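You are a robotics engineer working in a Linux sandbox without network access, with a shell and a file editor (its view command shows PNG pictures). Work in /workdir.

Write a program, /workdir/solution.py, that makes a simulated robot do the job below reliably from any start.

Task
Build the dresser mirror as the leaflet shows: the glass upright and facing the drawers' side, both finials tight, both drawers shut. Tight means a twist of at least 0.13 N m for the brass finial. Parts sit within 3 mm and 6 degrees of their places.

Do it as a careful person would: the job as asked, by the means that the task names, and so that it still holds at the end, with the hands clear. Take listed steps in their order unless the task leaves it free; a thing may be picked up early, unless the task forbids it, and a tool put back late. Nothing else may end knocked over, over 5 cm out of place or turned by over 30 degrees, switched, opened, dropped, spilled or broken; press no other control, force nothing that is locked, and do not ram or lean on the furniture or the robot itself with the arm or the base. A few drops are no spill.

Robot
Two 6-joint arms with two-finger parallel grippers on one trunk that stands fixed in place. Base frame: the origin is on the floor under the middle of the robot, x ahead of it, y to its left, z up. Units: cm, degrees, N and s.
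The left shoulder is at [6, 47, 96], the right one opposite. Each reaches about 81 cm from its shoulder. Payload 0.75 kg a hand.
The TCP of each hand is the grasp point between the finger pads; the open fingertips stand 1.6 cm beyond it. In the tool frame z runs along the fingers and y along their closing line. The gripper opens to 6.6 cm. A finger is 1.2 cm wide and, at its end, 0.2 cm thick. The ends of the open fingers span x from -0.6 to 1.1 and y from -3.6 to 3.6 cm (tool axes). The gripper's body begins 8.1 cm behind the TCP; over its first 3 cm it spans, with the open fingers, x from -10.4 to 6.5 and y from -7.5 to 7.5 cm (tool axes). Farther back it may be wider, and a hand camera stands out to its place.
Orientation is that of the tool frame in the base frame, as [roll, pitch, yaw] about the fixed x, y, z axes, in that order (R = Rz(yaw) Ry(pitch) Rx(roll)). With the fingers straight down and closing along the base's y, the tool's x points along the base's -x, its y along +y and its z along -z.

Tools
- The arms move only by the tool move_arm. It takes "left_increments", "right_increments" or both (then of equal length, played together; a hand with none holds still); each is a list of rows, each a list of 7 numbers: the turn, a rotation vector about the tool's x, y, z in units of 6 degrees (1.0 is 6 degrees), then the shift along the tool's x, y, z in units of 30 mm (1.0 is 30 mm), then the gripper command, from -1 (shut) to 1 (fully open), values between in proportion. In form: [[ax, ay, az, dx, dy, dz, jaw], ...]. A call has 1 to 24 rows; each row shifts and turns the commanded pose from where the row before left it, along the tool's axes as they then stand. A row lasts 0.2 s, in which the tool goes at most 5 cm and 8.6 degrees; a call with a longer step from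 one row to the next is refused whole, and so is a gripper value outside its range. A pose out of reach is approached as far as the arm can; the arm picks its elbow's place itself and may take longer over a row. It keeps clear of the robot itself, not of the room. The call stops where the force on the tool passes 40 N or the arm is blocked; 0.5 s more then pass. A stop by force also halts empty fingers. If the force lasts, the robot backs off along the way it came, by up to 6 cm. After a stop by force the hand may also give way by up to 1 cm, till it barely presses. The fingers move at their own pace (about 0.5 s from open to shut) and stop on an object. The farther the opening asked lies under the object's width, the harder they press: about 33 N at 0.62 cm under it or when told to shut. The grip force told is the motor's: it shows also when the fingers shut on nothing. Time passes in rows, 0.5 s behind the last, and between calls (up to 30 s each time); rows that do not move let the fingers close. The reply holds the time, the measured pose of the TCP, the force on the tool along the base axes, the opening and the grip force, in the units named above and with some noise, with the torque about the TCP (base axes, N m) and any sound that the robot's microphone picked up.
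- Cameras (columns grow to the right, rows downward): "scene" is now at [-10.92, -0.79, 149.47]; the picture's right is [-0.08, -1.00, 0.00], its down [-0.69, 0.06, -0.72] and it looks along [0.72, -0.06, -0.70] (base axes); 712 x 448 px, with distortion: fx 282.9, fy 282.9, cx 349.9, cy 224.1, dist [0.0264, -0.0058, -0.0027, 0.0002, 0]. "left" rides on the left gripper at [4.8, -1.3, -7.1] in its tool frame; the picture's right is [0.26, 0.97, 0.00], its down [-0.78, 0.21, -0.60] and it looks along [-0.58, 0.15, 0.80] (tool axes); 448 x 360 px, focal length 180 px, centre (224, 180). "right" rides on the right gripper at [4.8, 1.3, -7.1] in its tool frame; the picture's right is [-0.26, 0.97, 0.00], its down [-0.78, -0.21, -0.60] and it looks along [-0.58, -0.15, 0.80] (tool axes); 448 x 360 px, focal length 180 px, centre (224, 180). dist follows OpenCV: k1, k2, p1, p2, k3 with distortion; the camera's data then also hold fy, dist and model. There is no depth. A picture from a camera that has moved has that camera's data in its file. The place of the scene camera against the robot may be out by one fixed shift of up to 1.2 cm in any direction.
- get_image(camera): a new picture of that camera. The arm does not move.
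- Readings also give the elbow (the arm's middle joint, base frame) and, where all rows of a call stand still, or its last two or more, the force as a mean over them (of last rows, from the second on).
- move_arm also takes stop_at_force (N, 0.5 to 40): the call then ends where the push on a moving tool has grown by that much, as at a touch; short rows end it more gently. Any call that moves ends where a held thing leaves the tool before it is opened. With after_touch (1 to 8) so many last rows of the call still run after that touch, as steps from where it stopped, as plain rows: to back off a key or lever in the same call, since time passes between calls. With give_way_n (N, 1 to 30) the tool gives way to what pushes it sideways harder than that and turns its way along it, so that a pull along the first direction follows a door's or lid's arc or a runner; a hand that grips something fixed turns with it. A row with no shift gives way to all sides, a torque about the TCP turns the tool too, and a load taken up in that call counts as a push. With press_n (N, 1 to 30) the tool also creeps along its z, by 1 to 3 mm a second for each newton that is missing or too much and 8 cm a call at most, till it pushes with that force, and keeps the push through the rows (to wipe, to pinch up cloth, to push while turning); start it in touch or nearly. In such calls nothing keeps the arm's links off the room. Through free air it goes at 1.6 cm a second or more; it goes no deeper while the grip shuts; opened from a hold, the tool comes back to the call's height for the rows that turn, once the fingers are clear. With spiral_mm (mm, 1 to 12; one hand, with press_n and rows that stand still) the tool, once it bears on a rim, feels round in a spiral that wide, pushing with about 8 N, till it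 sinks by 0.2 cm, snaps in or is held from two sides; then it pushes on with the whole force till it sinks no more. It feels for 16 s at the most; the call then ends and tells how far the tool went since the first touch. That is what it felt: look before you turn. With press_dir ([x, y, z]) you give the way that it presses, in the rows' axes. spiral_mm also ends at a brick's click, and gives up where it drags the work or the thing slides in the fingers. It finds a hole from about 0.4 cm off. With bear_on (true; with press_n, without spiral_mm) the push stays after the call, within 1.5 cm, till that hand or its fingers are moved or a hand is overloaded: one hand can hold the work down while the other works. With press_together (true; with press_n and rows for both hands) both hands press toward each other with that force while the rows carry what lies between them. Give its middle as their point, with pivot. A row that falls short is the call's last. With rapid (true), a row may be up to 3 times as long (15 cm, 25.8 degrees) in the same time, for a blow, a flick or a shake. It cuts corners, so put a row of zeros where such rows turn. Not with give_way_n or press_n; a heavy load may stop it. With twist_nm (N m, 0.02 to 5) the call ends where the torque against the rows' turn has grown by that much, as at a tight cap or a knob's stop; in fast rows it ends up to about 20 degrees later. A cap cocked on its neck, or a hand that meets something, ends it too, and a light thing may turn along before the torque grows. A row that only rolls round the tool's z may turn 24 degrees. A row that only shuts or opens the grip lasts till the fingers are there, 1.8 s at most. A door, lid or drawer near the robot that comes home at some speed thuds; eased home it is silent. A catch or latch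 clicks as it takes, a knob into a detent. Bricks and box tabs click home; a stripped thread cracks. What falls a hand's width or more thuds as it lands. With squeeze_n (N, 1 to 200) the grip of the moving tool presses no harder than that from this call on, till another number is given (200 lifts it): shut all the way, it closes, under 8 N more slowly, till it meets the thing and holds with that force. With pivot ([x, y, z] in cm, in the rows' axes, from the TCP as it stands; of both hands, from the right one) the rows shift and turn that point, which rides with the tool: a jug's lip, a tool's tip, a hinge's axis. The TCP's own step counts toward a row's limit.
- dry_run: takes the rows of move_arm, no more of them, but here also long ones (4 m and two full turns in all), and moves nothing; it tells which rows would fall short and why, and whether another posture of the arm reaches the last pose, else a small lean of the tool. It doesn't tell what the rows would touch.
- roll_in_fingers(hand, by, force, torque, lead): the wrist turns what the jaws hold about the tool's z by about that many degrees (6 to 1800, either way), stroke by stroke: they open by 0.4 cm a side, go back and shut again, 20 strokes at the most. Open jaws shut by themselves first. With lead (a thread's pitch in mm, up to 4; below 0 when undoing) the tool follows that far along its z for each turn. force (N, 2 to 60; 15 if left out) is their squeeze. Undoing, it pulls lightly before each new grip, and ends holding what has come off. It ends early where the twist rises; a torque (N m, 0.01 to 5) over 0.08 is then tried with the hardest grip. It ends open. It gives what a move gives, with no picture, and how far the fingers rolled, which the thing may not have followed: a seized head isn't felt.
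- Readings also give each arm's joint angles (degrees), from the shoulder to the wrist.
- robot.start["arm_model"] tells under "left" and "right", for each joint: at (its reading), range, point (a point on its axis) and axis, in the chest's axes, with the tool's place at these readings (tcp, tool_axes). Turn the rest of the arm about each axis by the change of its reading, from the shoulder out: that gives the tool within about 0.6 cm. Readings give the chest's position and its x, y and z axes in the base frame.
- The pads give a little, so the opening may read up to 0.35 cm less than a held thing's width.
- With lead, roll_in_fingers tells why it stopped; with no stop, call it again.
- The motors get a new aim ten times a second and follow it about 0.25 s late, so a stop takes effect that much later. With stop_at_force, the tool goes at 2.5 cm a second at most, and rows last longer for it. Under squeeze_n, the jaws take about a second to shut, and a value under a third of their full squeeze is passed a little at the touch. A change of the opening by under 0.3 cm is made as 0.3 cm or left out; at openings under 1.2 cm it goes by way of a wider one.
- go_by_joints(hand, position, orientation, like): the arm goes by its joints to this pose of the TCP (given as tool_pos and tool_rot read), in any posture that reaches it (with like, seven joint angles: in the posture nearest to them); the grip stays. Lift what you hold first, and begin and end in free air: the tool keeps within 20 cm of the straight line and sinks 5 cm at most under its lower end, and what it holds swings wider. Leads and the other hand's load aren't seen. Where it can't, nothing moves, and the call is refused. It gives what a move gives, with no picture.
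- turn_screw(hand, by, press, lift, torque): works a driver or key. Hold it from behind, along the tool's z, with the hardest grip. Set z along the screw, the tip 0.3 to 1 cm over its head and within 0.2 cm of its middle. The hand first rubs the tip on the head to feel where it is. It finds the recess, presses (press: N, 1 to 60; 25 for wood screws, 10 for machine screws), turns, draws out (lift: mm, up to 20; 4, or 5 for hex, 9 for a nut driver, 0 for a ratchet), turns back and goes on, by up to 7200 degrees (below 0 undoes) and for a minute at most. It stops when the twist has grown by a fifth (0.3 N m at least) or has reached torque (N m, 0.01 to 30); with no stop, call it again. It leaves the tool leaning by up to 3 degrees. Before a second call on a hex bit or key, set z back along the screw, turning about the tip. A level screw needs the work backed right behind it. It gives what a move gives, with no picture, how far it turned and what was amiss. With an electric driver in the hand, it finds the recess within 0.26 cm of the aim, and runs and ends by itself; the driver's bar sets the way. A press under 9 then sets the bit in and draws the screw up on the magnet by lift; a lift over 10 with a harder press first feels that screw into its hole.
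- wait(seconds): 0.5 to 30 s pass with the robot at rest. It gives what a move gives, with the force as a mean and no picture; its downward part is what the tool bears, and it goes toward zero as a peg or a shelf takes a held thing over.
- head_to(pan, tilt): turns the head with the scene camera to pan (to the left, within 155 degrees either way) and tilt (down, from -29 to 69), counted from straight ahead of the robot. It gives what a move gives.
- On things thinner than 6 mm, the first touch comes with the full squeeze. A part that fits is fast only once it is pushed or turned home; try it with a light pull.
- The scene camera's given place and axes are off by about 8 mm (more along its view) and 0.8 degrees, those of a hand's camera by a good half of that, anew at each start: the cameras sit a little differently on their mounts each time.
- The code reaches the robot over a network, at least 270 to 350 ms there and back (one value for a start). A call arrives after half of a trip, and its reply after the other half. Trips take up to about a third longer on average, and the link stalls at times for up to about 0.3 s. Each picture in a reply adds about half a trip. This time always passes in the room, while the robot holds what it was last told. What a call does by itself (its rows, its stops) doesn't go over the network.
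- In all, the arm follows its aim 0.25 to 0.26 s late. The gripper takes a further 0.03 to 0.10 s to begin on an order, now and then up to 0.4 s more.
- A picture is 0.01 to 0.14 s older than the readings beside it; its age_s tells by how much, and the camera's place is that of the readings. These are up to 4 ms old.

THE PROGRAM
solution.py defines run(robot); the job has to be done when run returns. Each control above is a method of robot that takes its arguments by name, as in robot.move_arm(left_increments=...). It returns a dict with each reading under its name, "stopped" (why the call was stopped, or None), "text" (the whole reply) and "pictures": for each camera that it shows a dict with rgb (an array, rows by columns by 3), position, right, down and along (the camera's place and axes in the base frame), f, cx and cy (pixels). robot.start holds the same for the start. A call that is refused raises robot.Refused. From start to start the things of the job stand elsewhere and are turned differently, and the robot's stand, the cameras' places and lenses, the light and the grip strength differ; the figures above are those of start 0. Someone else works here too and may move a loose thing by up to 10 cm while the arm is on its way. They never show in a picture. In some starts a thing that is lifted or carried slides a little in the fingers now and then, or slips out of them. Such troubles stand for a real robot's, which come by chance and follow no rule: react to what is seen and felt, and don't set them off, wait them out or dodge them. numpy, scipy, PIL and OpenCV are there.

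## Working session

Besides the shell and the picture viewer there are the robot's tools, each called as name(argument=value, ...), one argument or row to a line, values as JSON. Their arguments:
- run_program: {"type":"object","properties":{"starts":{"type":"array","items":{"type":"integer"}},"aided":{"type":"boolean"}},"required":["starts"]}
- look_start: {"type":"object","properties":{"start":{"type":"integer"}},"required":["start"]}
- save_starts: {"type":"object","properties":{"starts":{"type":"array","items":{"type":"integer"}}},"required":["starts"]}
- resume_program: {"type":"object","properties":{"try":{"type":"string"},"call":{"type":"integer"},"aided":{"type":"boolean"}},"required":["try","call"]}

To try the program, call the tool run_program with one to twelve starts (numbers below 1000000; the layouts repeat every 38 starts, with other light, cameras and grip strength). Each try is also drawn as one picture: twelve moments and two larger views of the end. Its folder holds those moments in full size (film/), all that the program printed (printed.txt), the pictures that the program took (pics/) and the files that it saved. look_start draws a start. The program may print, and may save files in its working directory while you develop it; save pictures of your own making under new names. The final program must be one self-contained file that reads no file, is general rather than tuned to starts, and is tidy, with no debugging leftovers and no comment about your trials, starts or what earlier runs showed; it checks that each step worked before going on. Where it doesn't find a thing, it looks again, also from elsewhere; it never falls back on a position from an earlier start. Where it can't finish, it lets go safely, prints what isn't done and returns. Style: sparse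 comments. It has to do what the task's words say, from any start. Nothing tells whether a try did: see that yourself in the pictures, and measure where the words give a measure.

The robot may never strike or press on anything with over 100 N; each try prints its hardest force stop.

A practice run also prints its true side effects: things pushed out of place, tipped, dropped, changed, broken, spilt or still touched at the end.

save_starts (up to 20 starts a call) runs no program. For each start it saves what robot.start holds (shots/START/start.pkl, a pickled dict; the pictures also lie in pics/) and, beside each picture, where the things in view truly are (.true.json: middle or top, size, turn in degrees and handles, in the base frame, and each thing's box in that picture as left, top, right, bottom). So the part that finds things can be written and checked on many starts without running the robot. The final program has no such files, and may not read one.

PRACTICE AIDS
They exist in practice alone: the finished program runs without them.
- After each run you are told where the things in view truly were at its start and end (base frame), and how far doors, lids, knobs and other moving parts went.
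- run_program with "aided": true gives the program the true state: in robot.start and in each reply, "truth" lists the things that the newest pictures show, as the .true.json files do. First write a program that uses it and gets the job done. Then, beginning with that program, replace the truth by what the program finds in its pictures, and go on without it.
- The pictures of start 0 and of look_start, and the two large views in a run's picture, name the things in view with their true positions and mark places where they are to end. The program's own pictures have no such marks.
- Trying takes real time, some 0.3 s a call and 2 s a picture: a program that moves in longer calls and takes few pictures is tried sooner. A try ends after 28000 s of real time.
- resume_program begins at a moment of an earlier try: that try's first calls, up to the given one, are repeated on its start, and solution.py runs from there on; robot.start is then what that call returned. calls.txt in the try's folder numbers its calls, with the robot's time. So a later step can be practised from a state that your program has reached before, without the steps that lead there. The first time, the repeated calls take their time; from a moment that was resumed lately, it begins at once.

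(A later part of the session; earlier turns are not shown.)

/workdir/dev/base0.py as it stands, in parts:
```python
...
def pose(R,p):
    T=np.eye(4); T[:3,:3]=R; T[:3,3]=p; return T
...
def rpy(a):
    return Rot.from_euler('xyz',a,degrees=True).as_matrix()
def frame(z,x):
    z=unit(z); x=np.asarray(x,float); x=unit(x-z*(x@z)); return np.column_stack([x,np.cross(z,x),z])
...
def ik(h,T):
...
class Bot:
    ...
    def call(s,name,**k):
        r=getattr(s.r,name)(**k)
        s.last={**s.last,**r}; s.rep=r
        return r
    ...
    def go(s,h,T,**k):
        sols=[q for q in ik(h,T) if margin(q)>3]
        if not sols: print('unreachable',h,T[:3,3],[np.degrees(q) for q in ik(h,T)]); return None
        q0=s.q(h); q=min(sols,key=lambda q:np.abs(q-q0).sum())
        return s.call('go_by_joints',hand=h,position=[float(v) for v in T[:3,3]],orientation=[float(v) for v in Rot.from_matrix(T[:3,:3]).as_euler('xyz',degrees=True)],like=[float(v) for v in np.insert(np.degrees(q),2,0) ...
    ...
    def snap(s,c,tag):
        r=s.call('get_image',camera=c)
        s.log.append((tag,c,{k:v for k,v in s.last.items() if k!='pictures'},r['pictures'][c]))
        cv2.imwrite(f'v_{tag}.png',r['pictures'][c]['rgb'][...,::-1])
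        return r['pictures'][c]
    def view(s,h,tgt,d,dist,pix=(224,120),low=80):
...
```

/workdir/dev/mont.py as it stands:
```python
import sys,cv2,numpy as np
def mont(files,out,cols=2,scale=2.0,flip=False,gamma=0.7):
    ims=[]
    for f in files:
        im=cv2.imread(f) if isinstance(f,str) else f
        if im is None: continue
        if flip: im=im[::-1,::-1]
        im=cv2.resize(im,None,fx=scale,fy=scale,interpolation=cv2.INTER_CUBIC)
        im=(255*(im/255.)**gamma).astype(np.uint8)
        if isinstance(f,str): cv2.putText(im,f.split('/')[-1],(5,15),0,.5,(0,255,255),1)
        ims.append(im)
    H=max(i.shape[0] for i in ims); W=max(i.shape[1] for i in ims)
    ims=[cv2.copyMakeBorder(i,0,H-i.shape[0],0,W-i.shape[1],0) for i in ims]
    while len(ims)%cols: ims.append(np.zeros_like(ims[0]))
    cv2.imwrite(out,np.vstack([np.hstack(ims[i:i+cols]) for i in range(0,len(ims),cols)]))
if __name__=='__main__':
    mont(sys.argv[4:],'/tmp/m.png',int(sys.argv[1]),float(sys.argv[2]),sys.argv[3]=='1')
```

```bash
cd /workdir/runs; ls; cd *start23; ls v_* | tr '\n' ' '; cat printed.txt; python3 /workdir/dev/mont.py 4 1 0 v_jawleft1.png v_jawleft0.png v_jawleft-0.5.png v_jawleft-1.png v_jawright1.png v_jawright0.png v_jawright-0.5.png v_jawright-1.png v_fin0*.png v_fin1*.png v_rail0.png v_rail1.png
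```

```text
002_start1
004_start33
005_start23
v_dl0.png v_dl1.png v_dl2.png v_dr0.png v_dr1.png v_dr2.png v_fin00.png v_fin01.png v_fin02.png v_fin10.png v_fin11.png v_fin12.png v_jawleft-0.5.png v_jawleft-1.png v_jawleft0.5.png v_jawleft0.png v_jawleft1.png v_jawright-0.5.png v_jawright-1.png v_jawright0.5.png v_jawright0.png v_jawright1.png v_mir0.png v_mir1.png v_mir2.png v_mir3.png v_pl0.png v_pl2.png v_pl3.png v_pl4.png v_pl5.png v_rail0.png v_rail1.png v_rail2.png v_scene.png v_up0.png v_up1.png v_up2.png v_up3.png v_up4.png unreachable left [50.04 13.94 92.  ] []
```

View /tmp/m.png

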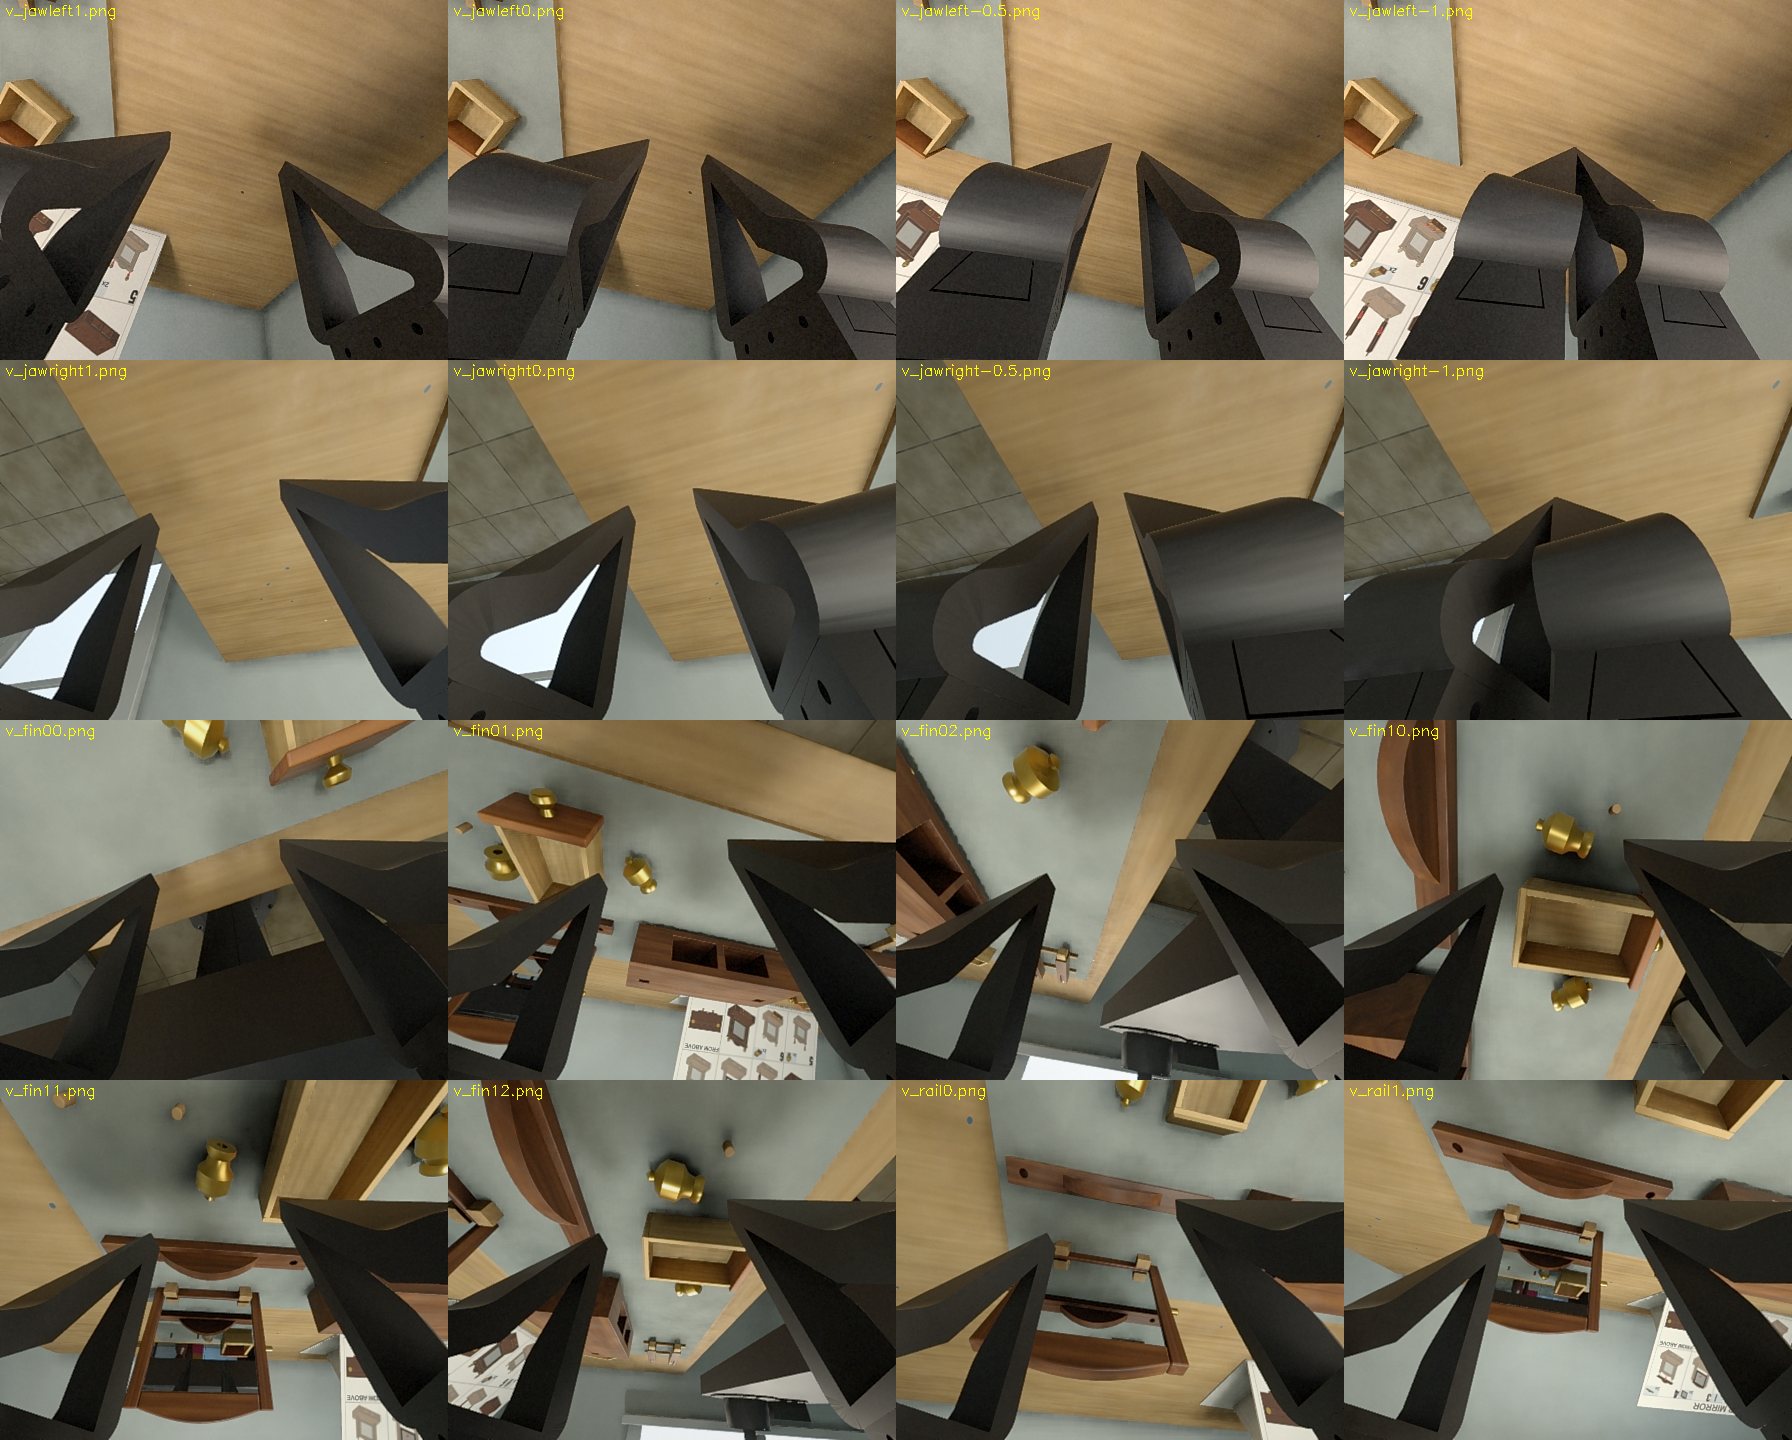

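```bash
cd /workdir/dev && cat > ex3.py <<'E'
def run(robot):
    b=Bot(robot)
    b.go('left',pose(rpy([180,0,180]),[36,40,108]))
    for tag,R,p in [('a',rpy([180,0,180]),[30,-6,106]),('b',rpy([180,0,90]),[30,-6,106]),('c',frame([0,1,0],[0,0,-1]),[34,0,112]),('d',rpy([180,0,270]),[30,-6,106])]:
        b.go('right',pose(R,p))
        T=b.T('right'); c=T[:3,3]-T[:3,2]*6
        V=b.view('left',c,[0.1,-1,-.05],27,pix=(224,90),low=90)
        b.go('left',V); b.snap('left','ext'+tag)
    b.go('left',pose(rpy([180,0,180]),[36,40,108]))
    b.go('right',pose(rpy([180,0,180]),[30,-40,108]))
    h='left'
    def rd(r): return np.round(r[h+'_tool_pos'],2),np.round(np.array(r[h+'_joint angles'])[[0,1,3,4,5,6]],1),r[h+'_contact_force']
    T0=pose(rpy([180,0,180]),[42,15,95]); r=b.go(h,T0); print('target',T0[:3,3],np.degrees(ik(h,T0)[0]),*rd(r))
    for name,ax in (('z down',5),('x back',3),('y left',4)):
        print(name)
        for s in [1]*7+[-1]*9:
            row=[0.]*6+[1]; row[ax]=s*0.3/3
            r=b.call('move_arm',left_increments=[row]); print(s,*rd(r))
    r=b.call('wait',seconds=3); print(*rd(r))
    pickle.dump(b.log,open('log.pkl','wb'))
E
cat base0.py ex3.py > ../solution.py
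```

```text
(no output)
```

run_program(
  starts=[23,2,5,6],
  aided=true,
)

```text
start 23: the program ran to its end; ended at 86 s after 65 calls; force stops 0; side effects: none; picture: runs/006_start23/film.png
truly, at the start (base frame, cm): mirror plinth middle [47.0, 5.0, 77.8], turned -90.0 degrees; mirror upright middle [31.5, 29.4, 76.8], turned -49.0 degrees; trinket drawer middle [53.2, 31.1, 76.7], turned 53.0 degrees; mirror upright middle [37.5, 29.4, 76.8], turned -49.0 degrees; trinket drawer middle [32.8, -13.5, 76.7], turned -90.0 degrees; framed mirror middle [53.5, -20.0, 82.0], turned -90.0 degrees; crest rail middle [44.5, -20.0, 76.7], turned -90.0 degrees; brass finial middle [27.2, -6.4, 76.1], turned 57.0 degrees; brass finial middle [36.0, -20.1, 76.1], turned 162.0 degrees; mirror project board middle [42.0, 5.0, 75.2], turned -90.0 degrees
truly, at the end (base frame, cm): mirror plinth middle [47.0, 5.0, 77.8], turned -90.0 degrees; mirror upright middle [31.5, 29.4, 76.8], turned -49.0 degrees; trinket drawer middle [53.2, 31.1, 76.7], turned 53.0 degrees; mirror upright middle [37.5, 29.4, 76.8], turned -49.0 degrees; trinket drawer middle [32.8, -13.5, 76.7], turned -90.0 degrees; framed mirror middle [53.5, -20.0, 82.0], turned -90.0 degrees; crest rail middle [44.5, -20.0, 76.7], turned -90.0 degrees; brass finial middle [27.2, -6.4, 76.1], turned 57.0 degrees; brass finial middle [36.0, -20.1, 76.1], turned 162.0 degrees; mirror project board middle [42.0, 5.0, 75.2], turned -90.0 degrees; mirror leaflet middle [81.6, 30.4, 87.3], turned -94.0 degrees
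3 41.6] [-3.0, 4.1, -3.7]
-1 [41.77 15.21 93.93] [41.6 27.7 73.7 -0.1 80.8 41.6] [-2.7, 3.6, -4.1]
x back
1 [41.77 15.2  93.96] [41.6 27.7 73.7  0.  80.8 41.6] [5.0, -3.1, 0.2]
1 [41.45 15.24 93.61] [41.9 27.6 74.4  0.  80.7 41.8] [10.4, -8.5, -0.1]
1 [41.13 15.2  93.46] [42.2 27.4 75.   0.  80.5 42. ] [11.1, -8.2, 0.1]
1 [40.87 15.17 93.59] [42.4 27.  75.5  0.  80.3 42.3] [9.1, -8.9, 0.7]
1 [40.54 15.17 93.49] [42.7 26.5 76.5  0.  79.9 42.5] [10.2, -8.2, 0.6]
1 [40.23 15.14 93.54] [43.  26.1 77.1  0.  79.7 42.8] [8.8, -9.0, -0.3]
1 [39.88 15.11 93.63] [43.3 25.6 77.7  0.  79.5 43.1] [9.4, -8.2, -0.9]
-1 [39.83 15.13 93.58] [43.3 25.5 77.9  0.  79.4 43.1] [3.4, -2.0, -1.7]
-1 [40.21 15.14 93.88] [43.  25.5 77.4  0.  79.4 42.9] [-3.9, 2.0, -2.9]
-1 [40.48 15.15 94.22] [42.7 25.5 76.7  0.  79.7 42.7] [-4.8, 3.4, -4.1]
-1 [40.77 15.17 94.49] [42.5 25.5 76.2  0.  79.9 42.5] [-6.6, 6.3, -4.0]
-1 [41.18 15.13 94.98] [42.2 25.6 75.1  0.  80.3 42.2] [-9.3, 8.5, -2.4]
-1 [41.43 15.05 94.98] [42.1 26.  74.3  0.  80.6 42. ] [-7.8, 6.2, -2.6]
-1 [41.78 15.07 95.02] [41.8 26.5 73.5  0.  80.9 41.7] [-8.3, 6.7, -2.1]
-1 [42.05 15.07 94.96] [41.5 27.  72.9  0.  81.1 41.5] [-8.5, 6.8, -1.9]
-1 [42.39 15.13 94.98] [41.2 27.4 72.   0.  81.5 41.2] [-9.3, 7.4, -2.2]
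y left
1 [42.54 15.26 94.96] [41.  27.5 72.   0.  81.5 40.9] [1.5, -1.9, 2.4]
1 [42.44 15.56 94.61] [40.8 27.5 72.6  0.  81.4 40.7] [4.9, -5.1, 2.0]
1 [42.49 15.79 94.47] [40.6 27.5 73.   0.  81.2 40.5] [5.4, -5.5, 3.0]
1 [42.45 16.12 93.99] [40.3 27.4 74.   0.  80.8 40.3] [7.3, -5.6, 1.3]
1 [42.38 16.42 93.66] [40.1 27.4 74.7  0.  80.5 40. ] [8.5, -7.3, 1.3]
1 [42.39 16.75 93.42] [39.7 27.3 75.3  0.  80.3 39.7] [9.9, -10.3, 0.1]
1 [42.44 17.09 93.43] [39.4 26.9 75.9  0.  80.  39.4] [10.2, -8.7, -0.6]
-1 [42.43 17.1  93.45] [39.4 26.9 76.   0.  80.  39.4] [3.9, -2.2, -1.7]
-1 [42.44 16.81 93.75] [39.7 26.8 75.4  0.  80.2 39.5] [-2.8, 2.1, -5.2]
-1 [42.36 16.51 93.94] [40.  26.8 75.   0.  80.3 39.9] [-3.5, 3.8, -3.7]
-1 [42.42 16.24 94.28] [40.2 26.8 74.4  0.  80.6 40.1] [-5.0, 5.4, -3.3]
-1 [42.49 15.88 94.74] [40.5 26.8 73.5  0.  80.9 40.4] [-6.8, 6.3, -2.6]
-1 [42.52 15.64 95.02] [40.7 26.9 72.8  0.  81.2 40.5] [-8.4, 7.2, -2.9]
-1 [42.54 15.31 95.04] [41.  27.4 72.   0.  81.6 40.8] [-8.2, 8.4, -3.5]
-1 [42.45 15.   95.01] [41.3 27.8 71.4  0.  81.8 41.2] [-8.9, 7.6, -1.9]
-1 [42.48 14.72 94.99] [41.5 28.2 70.8  0.  82.  41.4] [-8.5, 8.4, -0.9]
[42.49 14.67 95.01] [41.5 28.2 70.6  0.  82.1 41.4] [-5.8, 6.0, -0.9]

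start 2: the program ran to its end; ended at 81 s after 65 calls; force stops 0; side effects: none; picture: runs/006_start2/film.png
truly, at the start (base frame, cm): mirror plinth middle [52.0, 5.0, 77.8], turned -90.0 degrees; mirror upright middle [36.5, 29.4, 76.8], turned -57.0 degrees; trinket drawer middle [58.9, 27.2, 76.7], turned -121.0 degrees; mirror upright middle [42.5, 29.4, 76.8], turned -57.0 degrees; trinket drawer middle [34.3, -2.2, 76.7], turned 60.0 degrees; framed mirror middle [58.5, -20.0, 82.0], turned -90.0 degrees; crest rail middle [47.9, -18.6, 76.7], turned 89.0 degrees; brass finial middle [31.9, -18.8, 76.1], turned 33.0 degrees; brass finial middle [32.4, -13.3, 76.1], turned -37.0 degrees; mirror project board middle [47.0, 5.0, 75.2], turned -90.0 degrees
truly, at the end (base frame, cm): mirror plinth middle [52.0, 5.0, 77.8], turned -90.0 degrees; mirror upright middle [36.5, 29.4, 76.8], turned -57.0 degrees; trinket drawer middle [58.9, 27.2, 76.7], turned -121.0 degrees; mirror upright middle [42.5, 29.4, 76.8], turned -57.0 degrees; trinket drawer middle [34.3, -2.2, 76.7], turned 60.0 degrees; framed mirror middle [58.5, -20.0, 82.0], turned -90.0 degrees; crest rail middle [47.9, -18.6, 76.7], turned 89.0 degrees; brass finial middle [31.9, -18.8, 76.1], turned 33.0 degrees; brass finial middle [32.4, -13.3, 76.1], turned -37.0 degrees; mirror project board middle [47.0, 5.0, 75.2], turned -90.0 degrees
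9 41.4] [-5.5, 5.7, -4.9]
-1 [41.73 15.26 93.7 ] [41.6 27.7 74.2  0.1 80.4 41.5] [-3.9, 4.3, -3.5]
x back
1 [41.68 15.17 93.74] [41.7 27.6 74.2  0.1 80.4 41.6] [4.9, -3.5, -0.1]
1 [41.38 15.15 93.65] [42.  27.4 74.6  0.1 80.4 41.9] [10.3, -9.3, 0.8]
1 [41.08 15.16 93.71] [42.2 27.  75.3  0.1 80.3 42.1] [10.8, -9.1, 1.0]
1 [40.79 15.11 93.65] [42.5 26.7 75.9  0.1 80.  42.4] [10.6, -9.7, 1.9]
1 [40.54 15.13 93.68] [42.7 26.3 76.5  0.1 79.7 42.5] [9.8, -8.7, 1.2]
1 [40.22 15.11 93.71] [42.9 25.8 77.3  0.1 79.4 42.8] [10.6, -8.8, 0.7]
1 [39.92 15.13 93.72] [43.2 25.3 78.   0.1 79.2 43. ] [10.9, -9.6, 1.1]
-1 [39.93 15.2  93.73] [43.1 25.3 78.   0.1 79.2 43. ] [0.1, -0.5, -2.5]
-1 [40.2  15.22 93.92] [42.9 25.3 77.7  0.1 79.2 42.7] [-5.8, 4.3, -3.5]
-1 [40.42 15.16 94.23] [42.7 25.3 77.   0.1 79.4 42.6] [-6.3, 4.8, -4.8]
-1 [40.75 15.14 94.64] [42.5 25.3 76.2  0.1 79.8 42.4] [-8.0, 7.0, -3.3]
-1 [41.09 15.24 94.85] [42.2 25.3 75.8  0.1 79.8 42.1] [-10.1, 9.1, -3.1]
-1 [41.37 15.17 94.89] [42.  25.7 75.   0.1 80.2 41.9] [-9.7, 8.7, -2.7]
-1 [41.69 15.16 94.91] [41.7 26.2 74.1  0.1 80.5 41.6] [-9.8, 8.2, -4.2]
-1 [41.89 15.19 94.93] [41.5 26.6 73.6  0.  80.8 41.4] [-9.8, 8.4, -3.2]
-1 [42.21 15.15 94.91] [41.3 27.2 72.6  0.  81.2 41.2] [-9.7, 9.0, -3.7]
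y left
1 [42.34 15.24 94.92] [41.1 27.2 72.6  0.  81.2 41. ] [-3.0, 1.0, 0.5]
1 [42.44 15.53 94.78] [40.8 27.2 72.8  0.  81.2 40.7] [4.9, -4.8, 3.2]
1 [42.46 15.82 94.52] [40.6 27.2 73.3  0.  81.  40.5] [6.1, -6.7, 2.2]
1 [42.53 16.14 94.25] [40.2 27.2 73.9  0.  80.8 40.1] [7.2, -6.6, 2.3]
1 [42.48 16.41 93.94] [40.  27.1 74.6  0.  80.5 39.9] [9.1, -8.2, 1.1]
1 [42.41 16.78 93.65] [39.7 27.  75.4  0.  80.1 39.5] [9.9, -9.3, 1.0]
1 [42.49 17.03 93.61] [39.4 26.7 75.9  0.  79.9 39.3] [11.1, -9.1, 1.8]
-1 [42.5  17.05 93.63] [39.4 26.7 75.9  0.  79.9 39.2] [2.3, -1.6, -2.9]
-1 [42.39 16.84 93.68] [39.7 26.7 75.8  0.  79.9 39.5] [-3.9, 4.1, -4.1]
-1 [42.48 16.56 94.04] [39.8 26.7 75.1  0.  80.1 39.7] [-5.3, 4.9, -3.2]
-1 [42.41 16.24 94.38] [40.2 26.7 74.4  0.  80.5 40.1] [-6.6, 6.3, -4.5]
-1 [42.41 15.93 94.62] [40.5 26.7 73.9  0.  80.6 40.4] [-8.1, 7.1, -2.2]
-1 [42.48 15.69 94.85] [40.7 26.9 73.2  0.  80.9 40.6] [-9.9, 8.4, -3.6]
-1 [42.47 15.28 94.95] [41.  27.4 72.2  0.  81.3 40.9] [-9.6, 8.3, -2.7]
-1 [42.47 14.98 94.98] [41.3 27.7 71.6  0.  81.6 41.1] [-10.1, 8.8, -3.4]
-1 [42.44 14.79 94.91] [41.5 28.  71.2  0.  81.7 41.3] [-8.2, 8.5, -2.8]
[42.48 14.67 94.95] [41.5 28.2 70.9  0.  81.8 41.4] [-7.7, 7.0, -1.4]

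start 5: the program ran to its end; ended at 79 s after 65 calls; force stops 0; side effects: none; picture: runs/006_start5/film.png
truly, at the start (base frame, cm): mirror plinth middle [57.0, 10.0, 77.8], turned -90.0 degrees; mirror upright middle [41.5, 34.4, 76.8], turned -54.0 degrees; trinket drawer middle [62.0, 32.5, 76.7], turned 31.0 degrees; mirror upright middle [47.5, 34.4, 76.8], turned -54.0 degrees; trinket drawer middle [40.1, -5.2, 76.7], turned 74.0 degrees; framed mirror middle [63.5, -15.0, 82.0], turned -90.0 degrees; crest rail middle [57.2, -16.8, 76.7], turned 106.0 degrees; brass finial middle [37.0, 11.7, 76.1], turned 9.0 degrees; brass finial middle [37.3, -15.5, 76.1], turned -28.0 degrees; mirror project board middle [52.0, 10.0, 75.2], turned -90.0 degrees
truly, at the end (base frame, cm): mirror plinth middle [57.0, 10.0, 77.8], turned -90.0 degrees; mirror upright middle [41.5, 34.4, 76.8], turned -54.0 degrees; trinket drawer middle [62.0, 32.5, 76.7], turned 31.0 degrees; mirror upright middle [47.5, 34.4, 76.8], turned -54.0 degrees; trinket drawer middle [40.1, -5.2, 76.7], turned 74.0 degrees; framed mirror middle [63.5, -15.0, 82.0], turned -90.0 degrees; crest rail middle [57.2, -16.8, 76.7], turned 106.0 degrees; brass finial middle [37.0, 11.7, 76.1], turned 9.0 degrees; brass finial middle [37.3, -15.5, 76.1], turned -28.0 degrees; mirror project board middle [52.0, 10.0, 75.2], turned -90.0 degrees
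 0.1 80.1 41.4] [-4.4, 3.7, -2.6]
-1 [41.8  15.15 94.07] [41.6 27.4 73.8  0.1 80.5 41.4] [-3.8, 2.8, -3.7]
x back
1 [41.75 15.1  94.07] [41.7 27.4 73.8  0.1 80.6 41.6] [6.4, -6.7, 0.9]
1 [41.39 15.16 93.7 ] [41.9 27.4 74.6  0.1 80.4 41.8] [9.7, -6.8, 0.2]
1 [41.13 15.15 93.62] [42.2 27.2 75.2  0.1 80.2 42. ] [8.8, -8.0, 0.3]
1 [40.83 15.14 93.58] [42.4 26.8 75.9  0.1 79.9 42.2] [9.8, -8.5, 0.6]
1 [40.47 15.13 93.59] [42.7 26.2 76.7  0.1 79.6 42.6] [8.3, -8.1, -0.1]
1 [40.23 15.21 93.63] [42.8 25.7 77.5  0.1 79.3 42.7] [9.3, -7.7, 0.1]
1 [39.83 15.13 93.68] [43.2 25.2 78.3  0.1 79.  43.1] [9.4, -7.7, 0.6]
-1 [39.82 15.12 93.73] [43.3 25.1 78.3  0.1 79.  43.1] [-2.2, 2.4, -4.7]
-1 [40.18 15.05 94.22] [43.  25.1 77.3  0.1 79.4 42.9] [-4.8, 3.4, -3.7]
-1 [40.42 15.1  94.45] [42.8 25.1 76.9  0.1 79.6 42.6] [-5.6, 4.8, -2.9]
-1 [40.82 15.07 94.92] [42.5 25.1 75.9  0.1 79.9 42.3] [-8.2, 6.8, -2.7]
-1 [41.11 15.07 94.94] [42.2 25.4 75.4  0.1 80.  42.1] [-7.3, 6.7, -1.5]
-1 [41.44 15.06 94.99] [42.  26.  74.4  0.1 80.4 41.8] [-7.3, 7.0, -2.2]
-1 [41.74 15.09 95.  ] [41.7 26.3 73.8  0.1 80.6 41.6] [-8.7, 6.8, -3.0]
-1 [42.06 15.03 94.95] [41.6 27.  72.8  0.1 81.  41.4] [-8.5, 7.5, -2.2]
-1 [42.27 15.01 94.99] [41.4 27.3 72.2  0.1 81.3 41.2] [-9.1, 7.0, -2.1]
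y left
1 [42.42 15.17 94.92] [41.1 27.4 72.2  0.1 81.3 41. ] [3.4, -2.0, 2.6]
1 [42.53 15.46 94.77] [40.8 27.4 72.5  0.1 81.2 40.6] [4.4, -4.1, 2.5]
1 [42.52 15.76 94.41] [40.5 27.4 73.2  0.1 80.9 40.3] [5.7, -4.5, 2.2]
1 [42.51 16.09 94.07] [40.2 27.4 73.9  0.1 80.6 40.1] [6.4, -6.2, 1.6]
1 [42.44 16.4  93.72] [40.  27.3 74.7  0.1 80.3 39.8] [8.7, -6.9, 0.6]
1 [42.47 16.73 93.44] [39.7 27.2 75.3  0.1 80.  39.5] [9.8, -7.7, 0.7]
1 [42.41 16.92 93.59] [39.5 26.8 75.9  0.1 79.9 39.4] [8.7, -8.8, 0.9]
-1 [42.47 17.   93.58] [39.4 26.7 75.9  0.1 79.9 39.3] [1.4, -0.8, -1.6]
-1 [42.42 16.78 93.76] [39.7 26.7 75.6  0.1 80.  39.6] [-1.8, 2.9, -4.0]
-1 [42.51 16.48 94.18] [39.9 26.7 74.8  0.1 80.3 39.8] [-4.2, 4.3, -2.7]
-1 [42.55 16.16 94.52] [40.1 26.7 74.1  0.1 80.5 40. ] [-6.5, 4.9, -2.6]
-1 [42.47 15.88 94.73] [40.4 26.7 73.7  0.1 80.7 40.3] [-6.6, 5.9, -2.8]
-1 [42.43 15.57 95.02] [40.8 26.8 73.   0.1 81.  40.6] [-7.3, 7.6, -1.9]
-1 [42.46 15.27 94.99] [41.  27.3 72.3  0.1 81.3 40.9] [-8.1, 7.2, -2.9]
-1 [42.48 14.95 94.94] [41.3 27.8 71.6  0.1 81.5 41.1] [-8.0, 6.4, -2.5]
-1 [42.38 14.64 94.89] [41.6 28.1 71.1  0.1 81.7 41.5] [-8.4, 8.0, -2.3]
[42.44 14.57 94.93] [41.6 28.2 70.9  0.1 81.7 41.5] [-6.0, 6.4, -1.1]

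start 6: the program ran to its end; ended at 81 s after 65 calls; force stops 0; side effects: none; picture: runs/006_start6/film.png
truly, at the start (base frame, cm): mirror plinth middle [56.3, 5.2, 77.8], turned -93.0 degrees; mirror upright middle [42.2, 30.4, 76.8], turned -43.0 degrees; trinket drawer middle [58.5, 25.2, 76.7], turned -15.0 degrees; mirror upright middle [48.2, 30.1, 76.8], turned -43.0 degrees; trinket drawer middle [41.1, -12.5, 76.7], turned -93.0 degrees; framed mirror middle [61.4, -20.2, 82.0], turned -93.0 degrees; crest rail middle [52.4, -19.7, 76.7], turned -93.0 degrees; brass finial middle [46.3, -5.9, 76.1], turned -17.0 degrees; brass finial middle [57.1, -28.4, 76.1], turned 106.0 degrees; mirror project board middle [51.3, 5.4, 75.2], turned -93.0 degrees
truly, at the end (base frame, cm): mirror plinth middle [56.3, 5.2, 77.8], turned -93.0 degrees; mirror upright middle [42.2, 30.4, 76.8], turned -43.0 degrees; trinket drawer middle [58.5, 25.2, 76.7], turned -15.0 degrees; mirror upright middle [48.2, 30.1, 76.8], turned -43.0 degrees; trinket drawer middle [41.1, -12.5, 76.7], turned -93.0 degrees; framed mirror middle [61.4, -20.2, 82.0], turned -93.0 degrees; crest rail middle [52.4, -19.7, 76.7], turned -93.0 degrees; brass finial middle [46.3, -5.9, 76.1], turned -17.0 degrees; brass finial middle [57.1, -28.4, 76.1], turned 106.0 degrees; mirror project board middle [51.3, 5.4, 75.2], turned -93.0 degrees
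.9 41.4] [-4.8, 4.4, -4.3]
-1 [41.76 15.22 93.9 ] [41.6 27.5 74.1  0.2 80.4 41.4] [-3.3, 4.7, -3.1]
x back
1 [41.65 15.1  93.92] [41.7 27.5 74.   0.2 80.5 41.6] [4.5, -3.1, -0.8]
1 [41.34 15.09 93.65] [42.  27.4 74.7  0.2 80.3 41.8] [9.0, -8.0, 0.8]
1 [41.04 15.14 93.48] [42.2 27.2 75.5  0.2 79.9 42.1] [10.9, -8.4, 1.1]
1 [40.77 15.19 93.49] [42.4 26.6 76.3  0.2 79.6 42.3] [9.8, -8.7, 0.3]
1 [40.53 15.14 93.58] [42.6 26.2 76.8  0.2 79.5 42.5] [10.0, -7.8, 0.8]
1 [40.15 15.14 93.52] [42.9 25.8 77.6  0.2 79.1 42.8] [9.7, -8.3, 0.6]
1 [39.88 15.09 93.58] [43.2 25.4 78.1  0.2 79.1 43. ] [9.1, -8.6, 0.6]
-1 [39.87 15.09 93.58] [43.2 25.4 78.1  0.2 79.1 43. ] [2.2, -2.3, -2.3]
-1 [40.08 15.1  93.79] [43.  25.4 77.8  0.2 79.1 42.9] [-4.3, 2.8, -4.9]
-1 [40.45 15.09 94.17] [42.7 25.4 77.   0.2 79.3 42.6] [-5.4, 4.7, -4.0]
-1 [40.79 15.06 94.66] [42.5 25.4 76.   0.2 79.7 42.4] [-7.6, 6.7, -2.7]
-1 [41.07 15.09 94.91] [42.2 25.4 75.5  0.2 80.  42.2] [-9.0, 6.5, -3.1]
-1 [41.36 15.02 94.99] [42.  25.8 74.6  0.2 80.3 42. ] [-9.4, 7.7, -3.2]
-1 [41.71 15.05 94.98] [41.7 26.3 73.8  0.2 80.6 41.6] [-10.0, 7.3, -3.0]
-1 [41.98 15.07 94.99] [41.5 26.8 73.1  0.2 80.9 41.4] [-9.6, 7.6, -3.5]
-1 [42.41 15.09 94.94] [41.2 27.4 72.2  0.2 81.2 41.1] [-10.0, 7.4, -1.9]
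y left
1 [42.59 15.27 94.92] [40.9 27.4 72.1  0.2 81.2 40.8] [2.4, -2.6, 1.7]
1 [42.54 15.52 94.64] [40.7 27.4 72.7  0.2 81.1 40.6] [4.9, -5.6, 2.2]
1 [42.46 15.82 94.21] [40.5 27.4 73.5  0.2 80.7 40.4] [7.9, -6.8, 1.7]
1 [42.35 16.23 93.62] [40.2 27.4 74.7  0.2 80.2 40.1] [9.2, -8.1, 0.9]
1 [42.37 16.48 93.47] [39.9 27.4 75.1  0.2 80.2 39.8] [10.0, -9.4, 1.1]
1 [42.3  16.71 93.51] [39.8 27.1 75.6  0.1 80.1 39.7] [10.7, -9.1, 0.3]
1 [42.35 17.02 93.55] [39.5 26.7 76.1  0.1 79.9 39.4] [9.8, -9.4, 1.2]
-1 [42.33 17.01 93.56] [39.5 26.6 76.1  0.1 79.9 39.4] [2.6, -0.9, -3.1]
-1 [42.34 16.78 93.78] [39.7 26.6 75.7  0.1 80.  39.6] [-2.9, 3.4, -4.0]
-1 [42.41 16.44 94.22] [40.  26.6 74.9  0.1 80.3 39.8] [-4.8, 5.1, -3.7]
-1 [42.4  16.16 94.55] [40.3 26.6 74.3  0.1 80.6 40.2] [-6.4, 5.7, -2.9]
-1 [42.49 15.91 94.88] [40.4 26.6 73.6  0.1 80.8 40.3] [-8.9, 7.1, -3.3]
-1 [42.53 15.61 94.92] [40.6 27.  72.9  0.1 81.  40.6] [-9.4, 8.3, -2.1]
-1 [42.48 15.26 94.97] [41.  27.3 72.2  0.1 81.3 40.9] [-10.1, 9.0, -1.7]
-1 [42.44 15.01 95.01] [41.3 27.6 71.6  0.1 81.6 41.1] [-9.2, 9.0, -2.6]
-1 [42.5  14.73 94.96] [41.4 28.1 70.9  0.1 81.9 41.3] [-9.0, 8.6, -3.8]
[42.54 14.61 95.08] [41.5 28.3 70.4  0.1 82.1 41.4] [-4.3, 4.6, -1.0]
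```

```bash
cd /workdir/runs; ls -lt --time-style=full-iso | head -6; cd $(ls -d *start23 | tail -1); cat printed.txt; python3 /workdir/dev/mont.py 2 2 1 v_ext*.png
```

```text
total 28
drwxr-xr-x 4 agent agent 4096 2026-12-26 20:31:23.369225703 +0000 006_start23
drwxr-xr-x 4 agent agent 4096 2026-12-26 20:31:21.721225625 +0000 006_start6
drwxr-xr-x 4 agent agent 4096 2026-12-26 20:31:17.721225433 +0000 006_start2
drwxr-xr-x 4 agent agent 4096 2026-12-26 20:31:16.637225382 +0000 006_start5
drwxr-xr-x 4 agent agent 4096 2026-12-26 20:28:58.069218757 +0000 005_start23
target [42. 15. 95.] [41.63 26.31 73.82 -0.   79.87 41.63] [41.71 15.4  94.47] [41.5 26.4 74.8 -0.1 80.  41.4] [-7.3, 6.6, -2.0]
z down
1 [41.88 15.17 94.26] [41.6 26.7 74.6 -0.1 79.4 41.6] [-4.3, 3.2, -0.4]
1 [41.89 15.13 94.06] [41.6 26.9 74.6 -0.1 79.3 41.6] [-1.5, 2.4, 1.7]
1 [41.99 15.05 93.9 ] [41.6 27.  74.8 -0.1 78.7 41.6] [0.7, -0.9, 4.1]
1 [41.99 15.07 93.62] [41.6 27.2 75.1 -0.1 78.3 41.6] [0.0, -0.3, 2.1]
1 [42.02 15.02 93.29] [41.6 27.4 75.4 -0.1 77.8 41.6] [1.6, -0.6, 4.7]
1 [42.03 15.03 93.05] [41.6 27.5 75.7 -0.1 77.3 41.6] [2.2, -0.2, 3.2]
1 [41.98 15.05 92.73] [41.6 27.6 76.1 -0.1 76.8 41.6] [1.7, -0.4, 3.1]
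-1 [41.96 15.05 92.69] [41.6 27.6 76.2 -0.1 76.8 41.6] [-1.3, 1.3, 1.2]
-1 [41.87 15.13 92.66] [41.6 27.7 76.2 -0.1 77.2 41.6] [-3.2, 4.3, -0.6]
-1 [41.82 15.21 92.77] [41.6 27.7 76.  -0.1 77.8 41.6] [-6.8, 5.6, -2.4]
-1 [41.82 15.19 93.  ] [41.6 27.7 75.5 -0.1 78.4 41.6] [-5.5, 6.1, -2.4]
-1 [41.83 15.17 93.23] [41.6 27.7 75.  -0.1 78.9 41.6] [-6.6, 4.7, -2.8]
-1 [41.84 15.16 93.44] [41.6 27.7 74.6 -0.1 79.4 41.6] [-6.1, 4.9, -2.0]
-1 [41.77 15.24 93.45] [41.6 27.7 74.6 -0.1 79.7 41.6] [-4.2, 2.8, -2.9]
-1 [41.77 15.26 93.67] [41.6 27.7 74.2 -0.1 80.3 41.6] [-3.0, 4.1, -3.7]
-1 [41.77 15.21 93.93] [41.6 27.7 73.7 -0.1 80.8 41.6] [-2.7, 3.6, -4.1]
x back
1 [41.77 15.2  93.96] [41.6 27.7 73.7  0.  80.8 41.6] [5.0, -3.1, 0.2]
1 [41.45 15.24 93.61] [41.9 27.6 74.4  0.  80.7 41.8] [10.4, -8.5, -0.1]
1 [41.13 15.2  93.46] [42.2 27.4 75.   0.  80.5 42. ] [11.1, -8.2, 0.1]
1 [40.87 15.17 93.59] [42.4 27.  75.5  0.  80.3 42.3] [9.1, -8.9, 0.7]
1 [40.54 15.17 93.49] [42.7 26.5 76.5  0.  79.9 42.5] [10.2, -8.2, 0.6]
1 [40.23 15.14 93.54] [43.  26.1 77.1  0.  79.7 42.8] [8.8, -9.0, -0.3]
1 [39.88 15.11 93.63] [43.3 25.6 77.7  0.  79.5 43.1] [9.4, -8.2, -0.9]
-1 [39.83 15.13 93.58] [43.3 25.5 77.9  0.  79.4 43.1] [3.4, -2.0, -1.7]
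-1 [40.21 15.14 93.88] [43.  25.5 77.4  0.  79.4 42.9] [-3.9, 2.0, -2.9]
-1 [40.48 15.15 94.22] [42.7 25.5 76.7  0.  79.7 42.7] [-4.8, 3.4, -4.1]
-1 [40.77 15.17 94.49] [42.5 25.5 76.2  0.  79.9 42.5] [-6.6, 6.3, -4.0]
-1 [41.18 15.13 94.98] [42.2 25.6 75.1  0.  80.3 42.2] [-9.3, 8.5, -2.4]
-1 [41.43 15.05 94.98] [42.1 26.  74.3  0.  80.6 42. ] [-7.8, 6.2, -2.6]
-1 [41.78 15.07 95.02] [41.8 26.5 73.5  0.  80.9 41.7] [-8.3, 6.7, -2.1]
-1 [42.05 15.07 94.96] [41.5 27.  72.9  0.  81.1 41.5] [-8.5, 6.8, -1.9]
-1 [42.39 15.13 94.98] [41.2 27.4 72.   0.  81.5 41.2] [-9.3, 7.4, -2.2]
y left
1 [42.54 15.26 94.96] [41.  27.5 72.   0.  81.5 40.9] [1.5, -1.9, 2.4]
1 [42.44 15.56 94.61] [40.8 27.5 72.6  0.  81.4 40.7] [4.9, -5.1, 2.0]
1 [42.49 15.79 94.47] [40.6 27.5 73.   0.  81.2 40.5] [5.4, -5.5, 3.0]
1 [42.45 16.12 93.99] [40.3 27.4 74.   0.  80.8 40.3] [7.3, -5.6, 1.3]
1 [42.38 16.42 93.66] [40.1 27.4 74.7  0.  80.5 40. ] [8.5, -7.3, 1.3]
1 [42.39 16.75 93.42] [39.7 27.3 75.3  0.  80.3 39.7] [9.9, -10.3, 0.1]
1 [42.44 17.09 93.43] [39.4 26.9 75.9  0.  80.  39.4] [10.2, -8.7, -0.6]
-1 [42.43 17.1  93.45] [39.4 26.9 76.   0.  80.  39.4] [3.9, -2.2, -1.7]
-1 [42.44 16.81 93.75] [39.7 26.8 75.4  0.  80.2 39.5] [-2.8, 2.1, -5.2]
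-1 [42.36 16.51 93.94] [40.  26.8 75.   0.  80.3 39.9] [-3.5, 3.8, -3.7]
-1 [42.42 16.24 94.28] [40.2 26.8 74.4  0.  80.6 40.1] [-5.0, 5.4, -3.3]
-1 [42.49 15.88 94.74] [40.5 26.8 73.5  0.  80.9 40.4] [-6.8, 6.3, -2.6]
-1 [42.52 15.64 95.02] [40.7 26.9 72.8  0.  81.2 40.5] [-8.4, 7.2, -2.9]
-1 [42.54 15.31 95.04] [41.  27.4 72.   0.  81.6 40.8] [-8.2, 8.4, -3.5]
-1 [42.45 15.   95.01] [41.3 27.8 71.4  0.  81.8 41.2] [-8.9, 7.6, -1.9]
-1 [42.48 14.72 94.99] [41.5 28.2 70.8  0.  82.  41.4] [-8.5, 8.4, -0.9]
[42.49 14.67 95.01] [41.5 28.2 70.6  0.  82.1 41.4] [-5.8, 6.0, -0.9]
```

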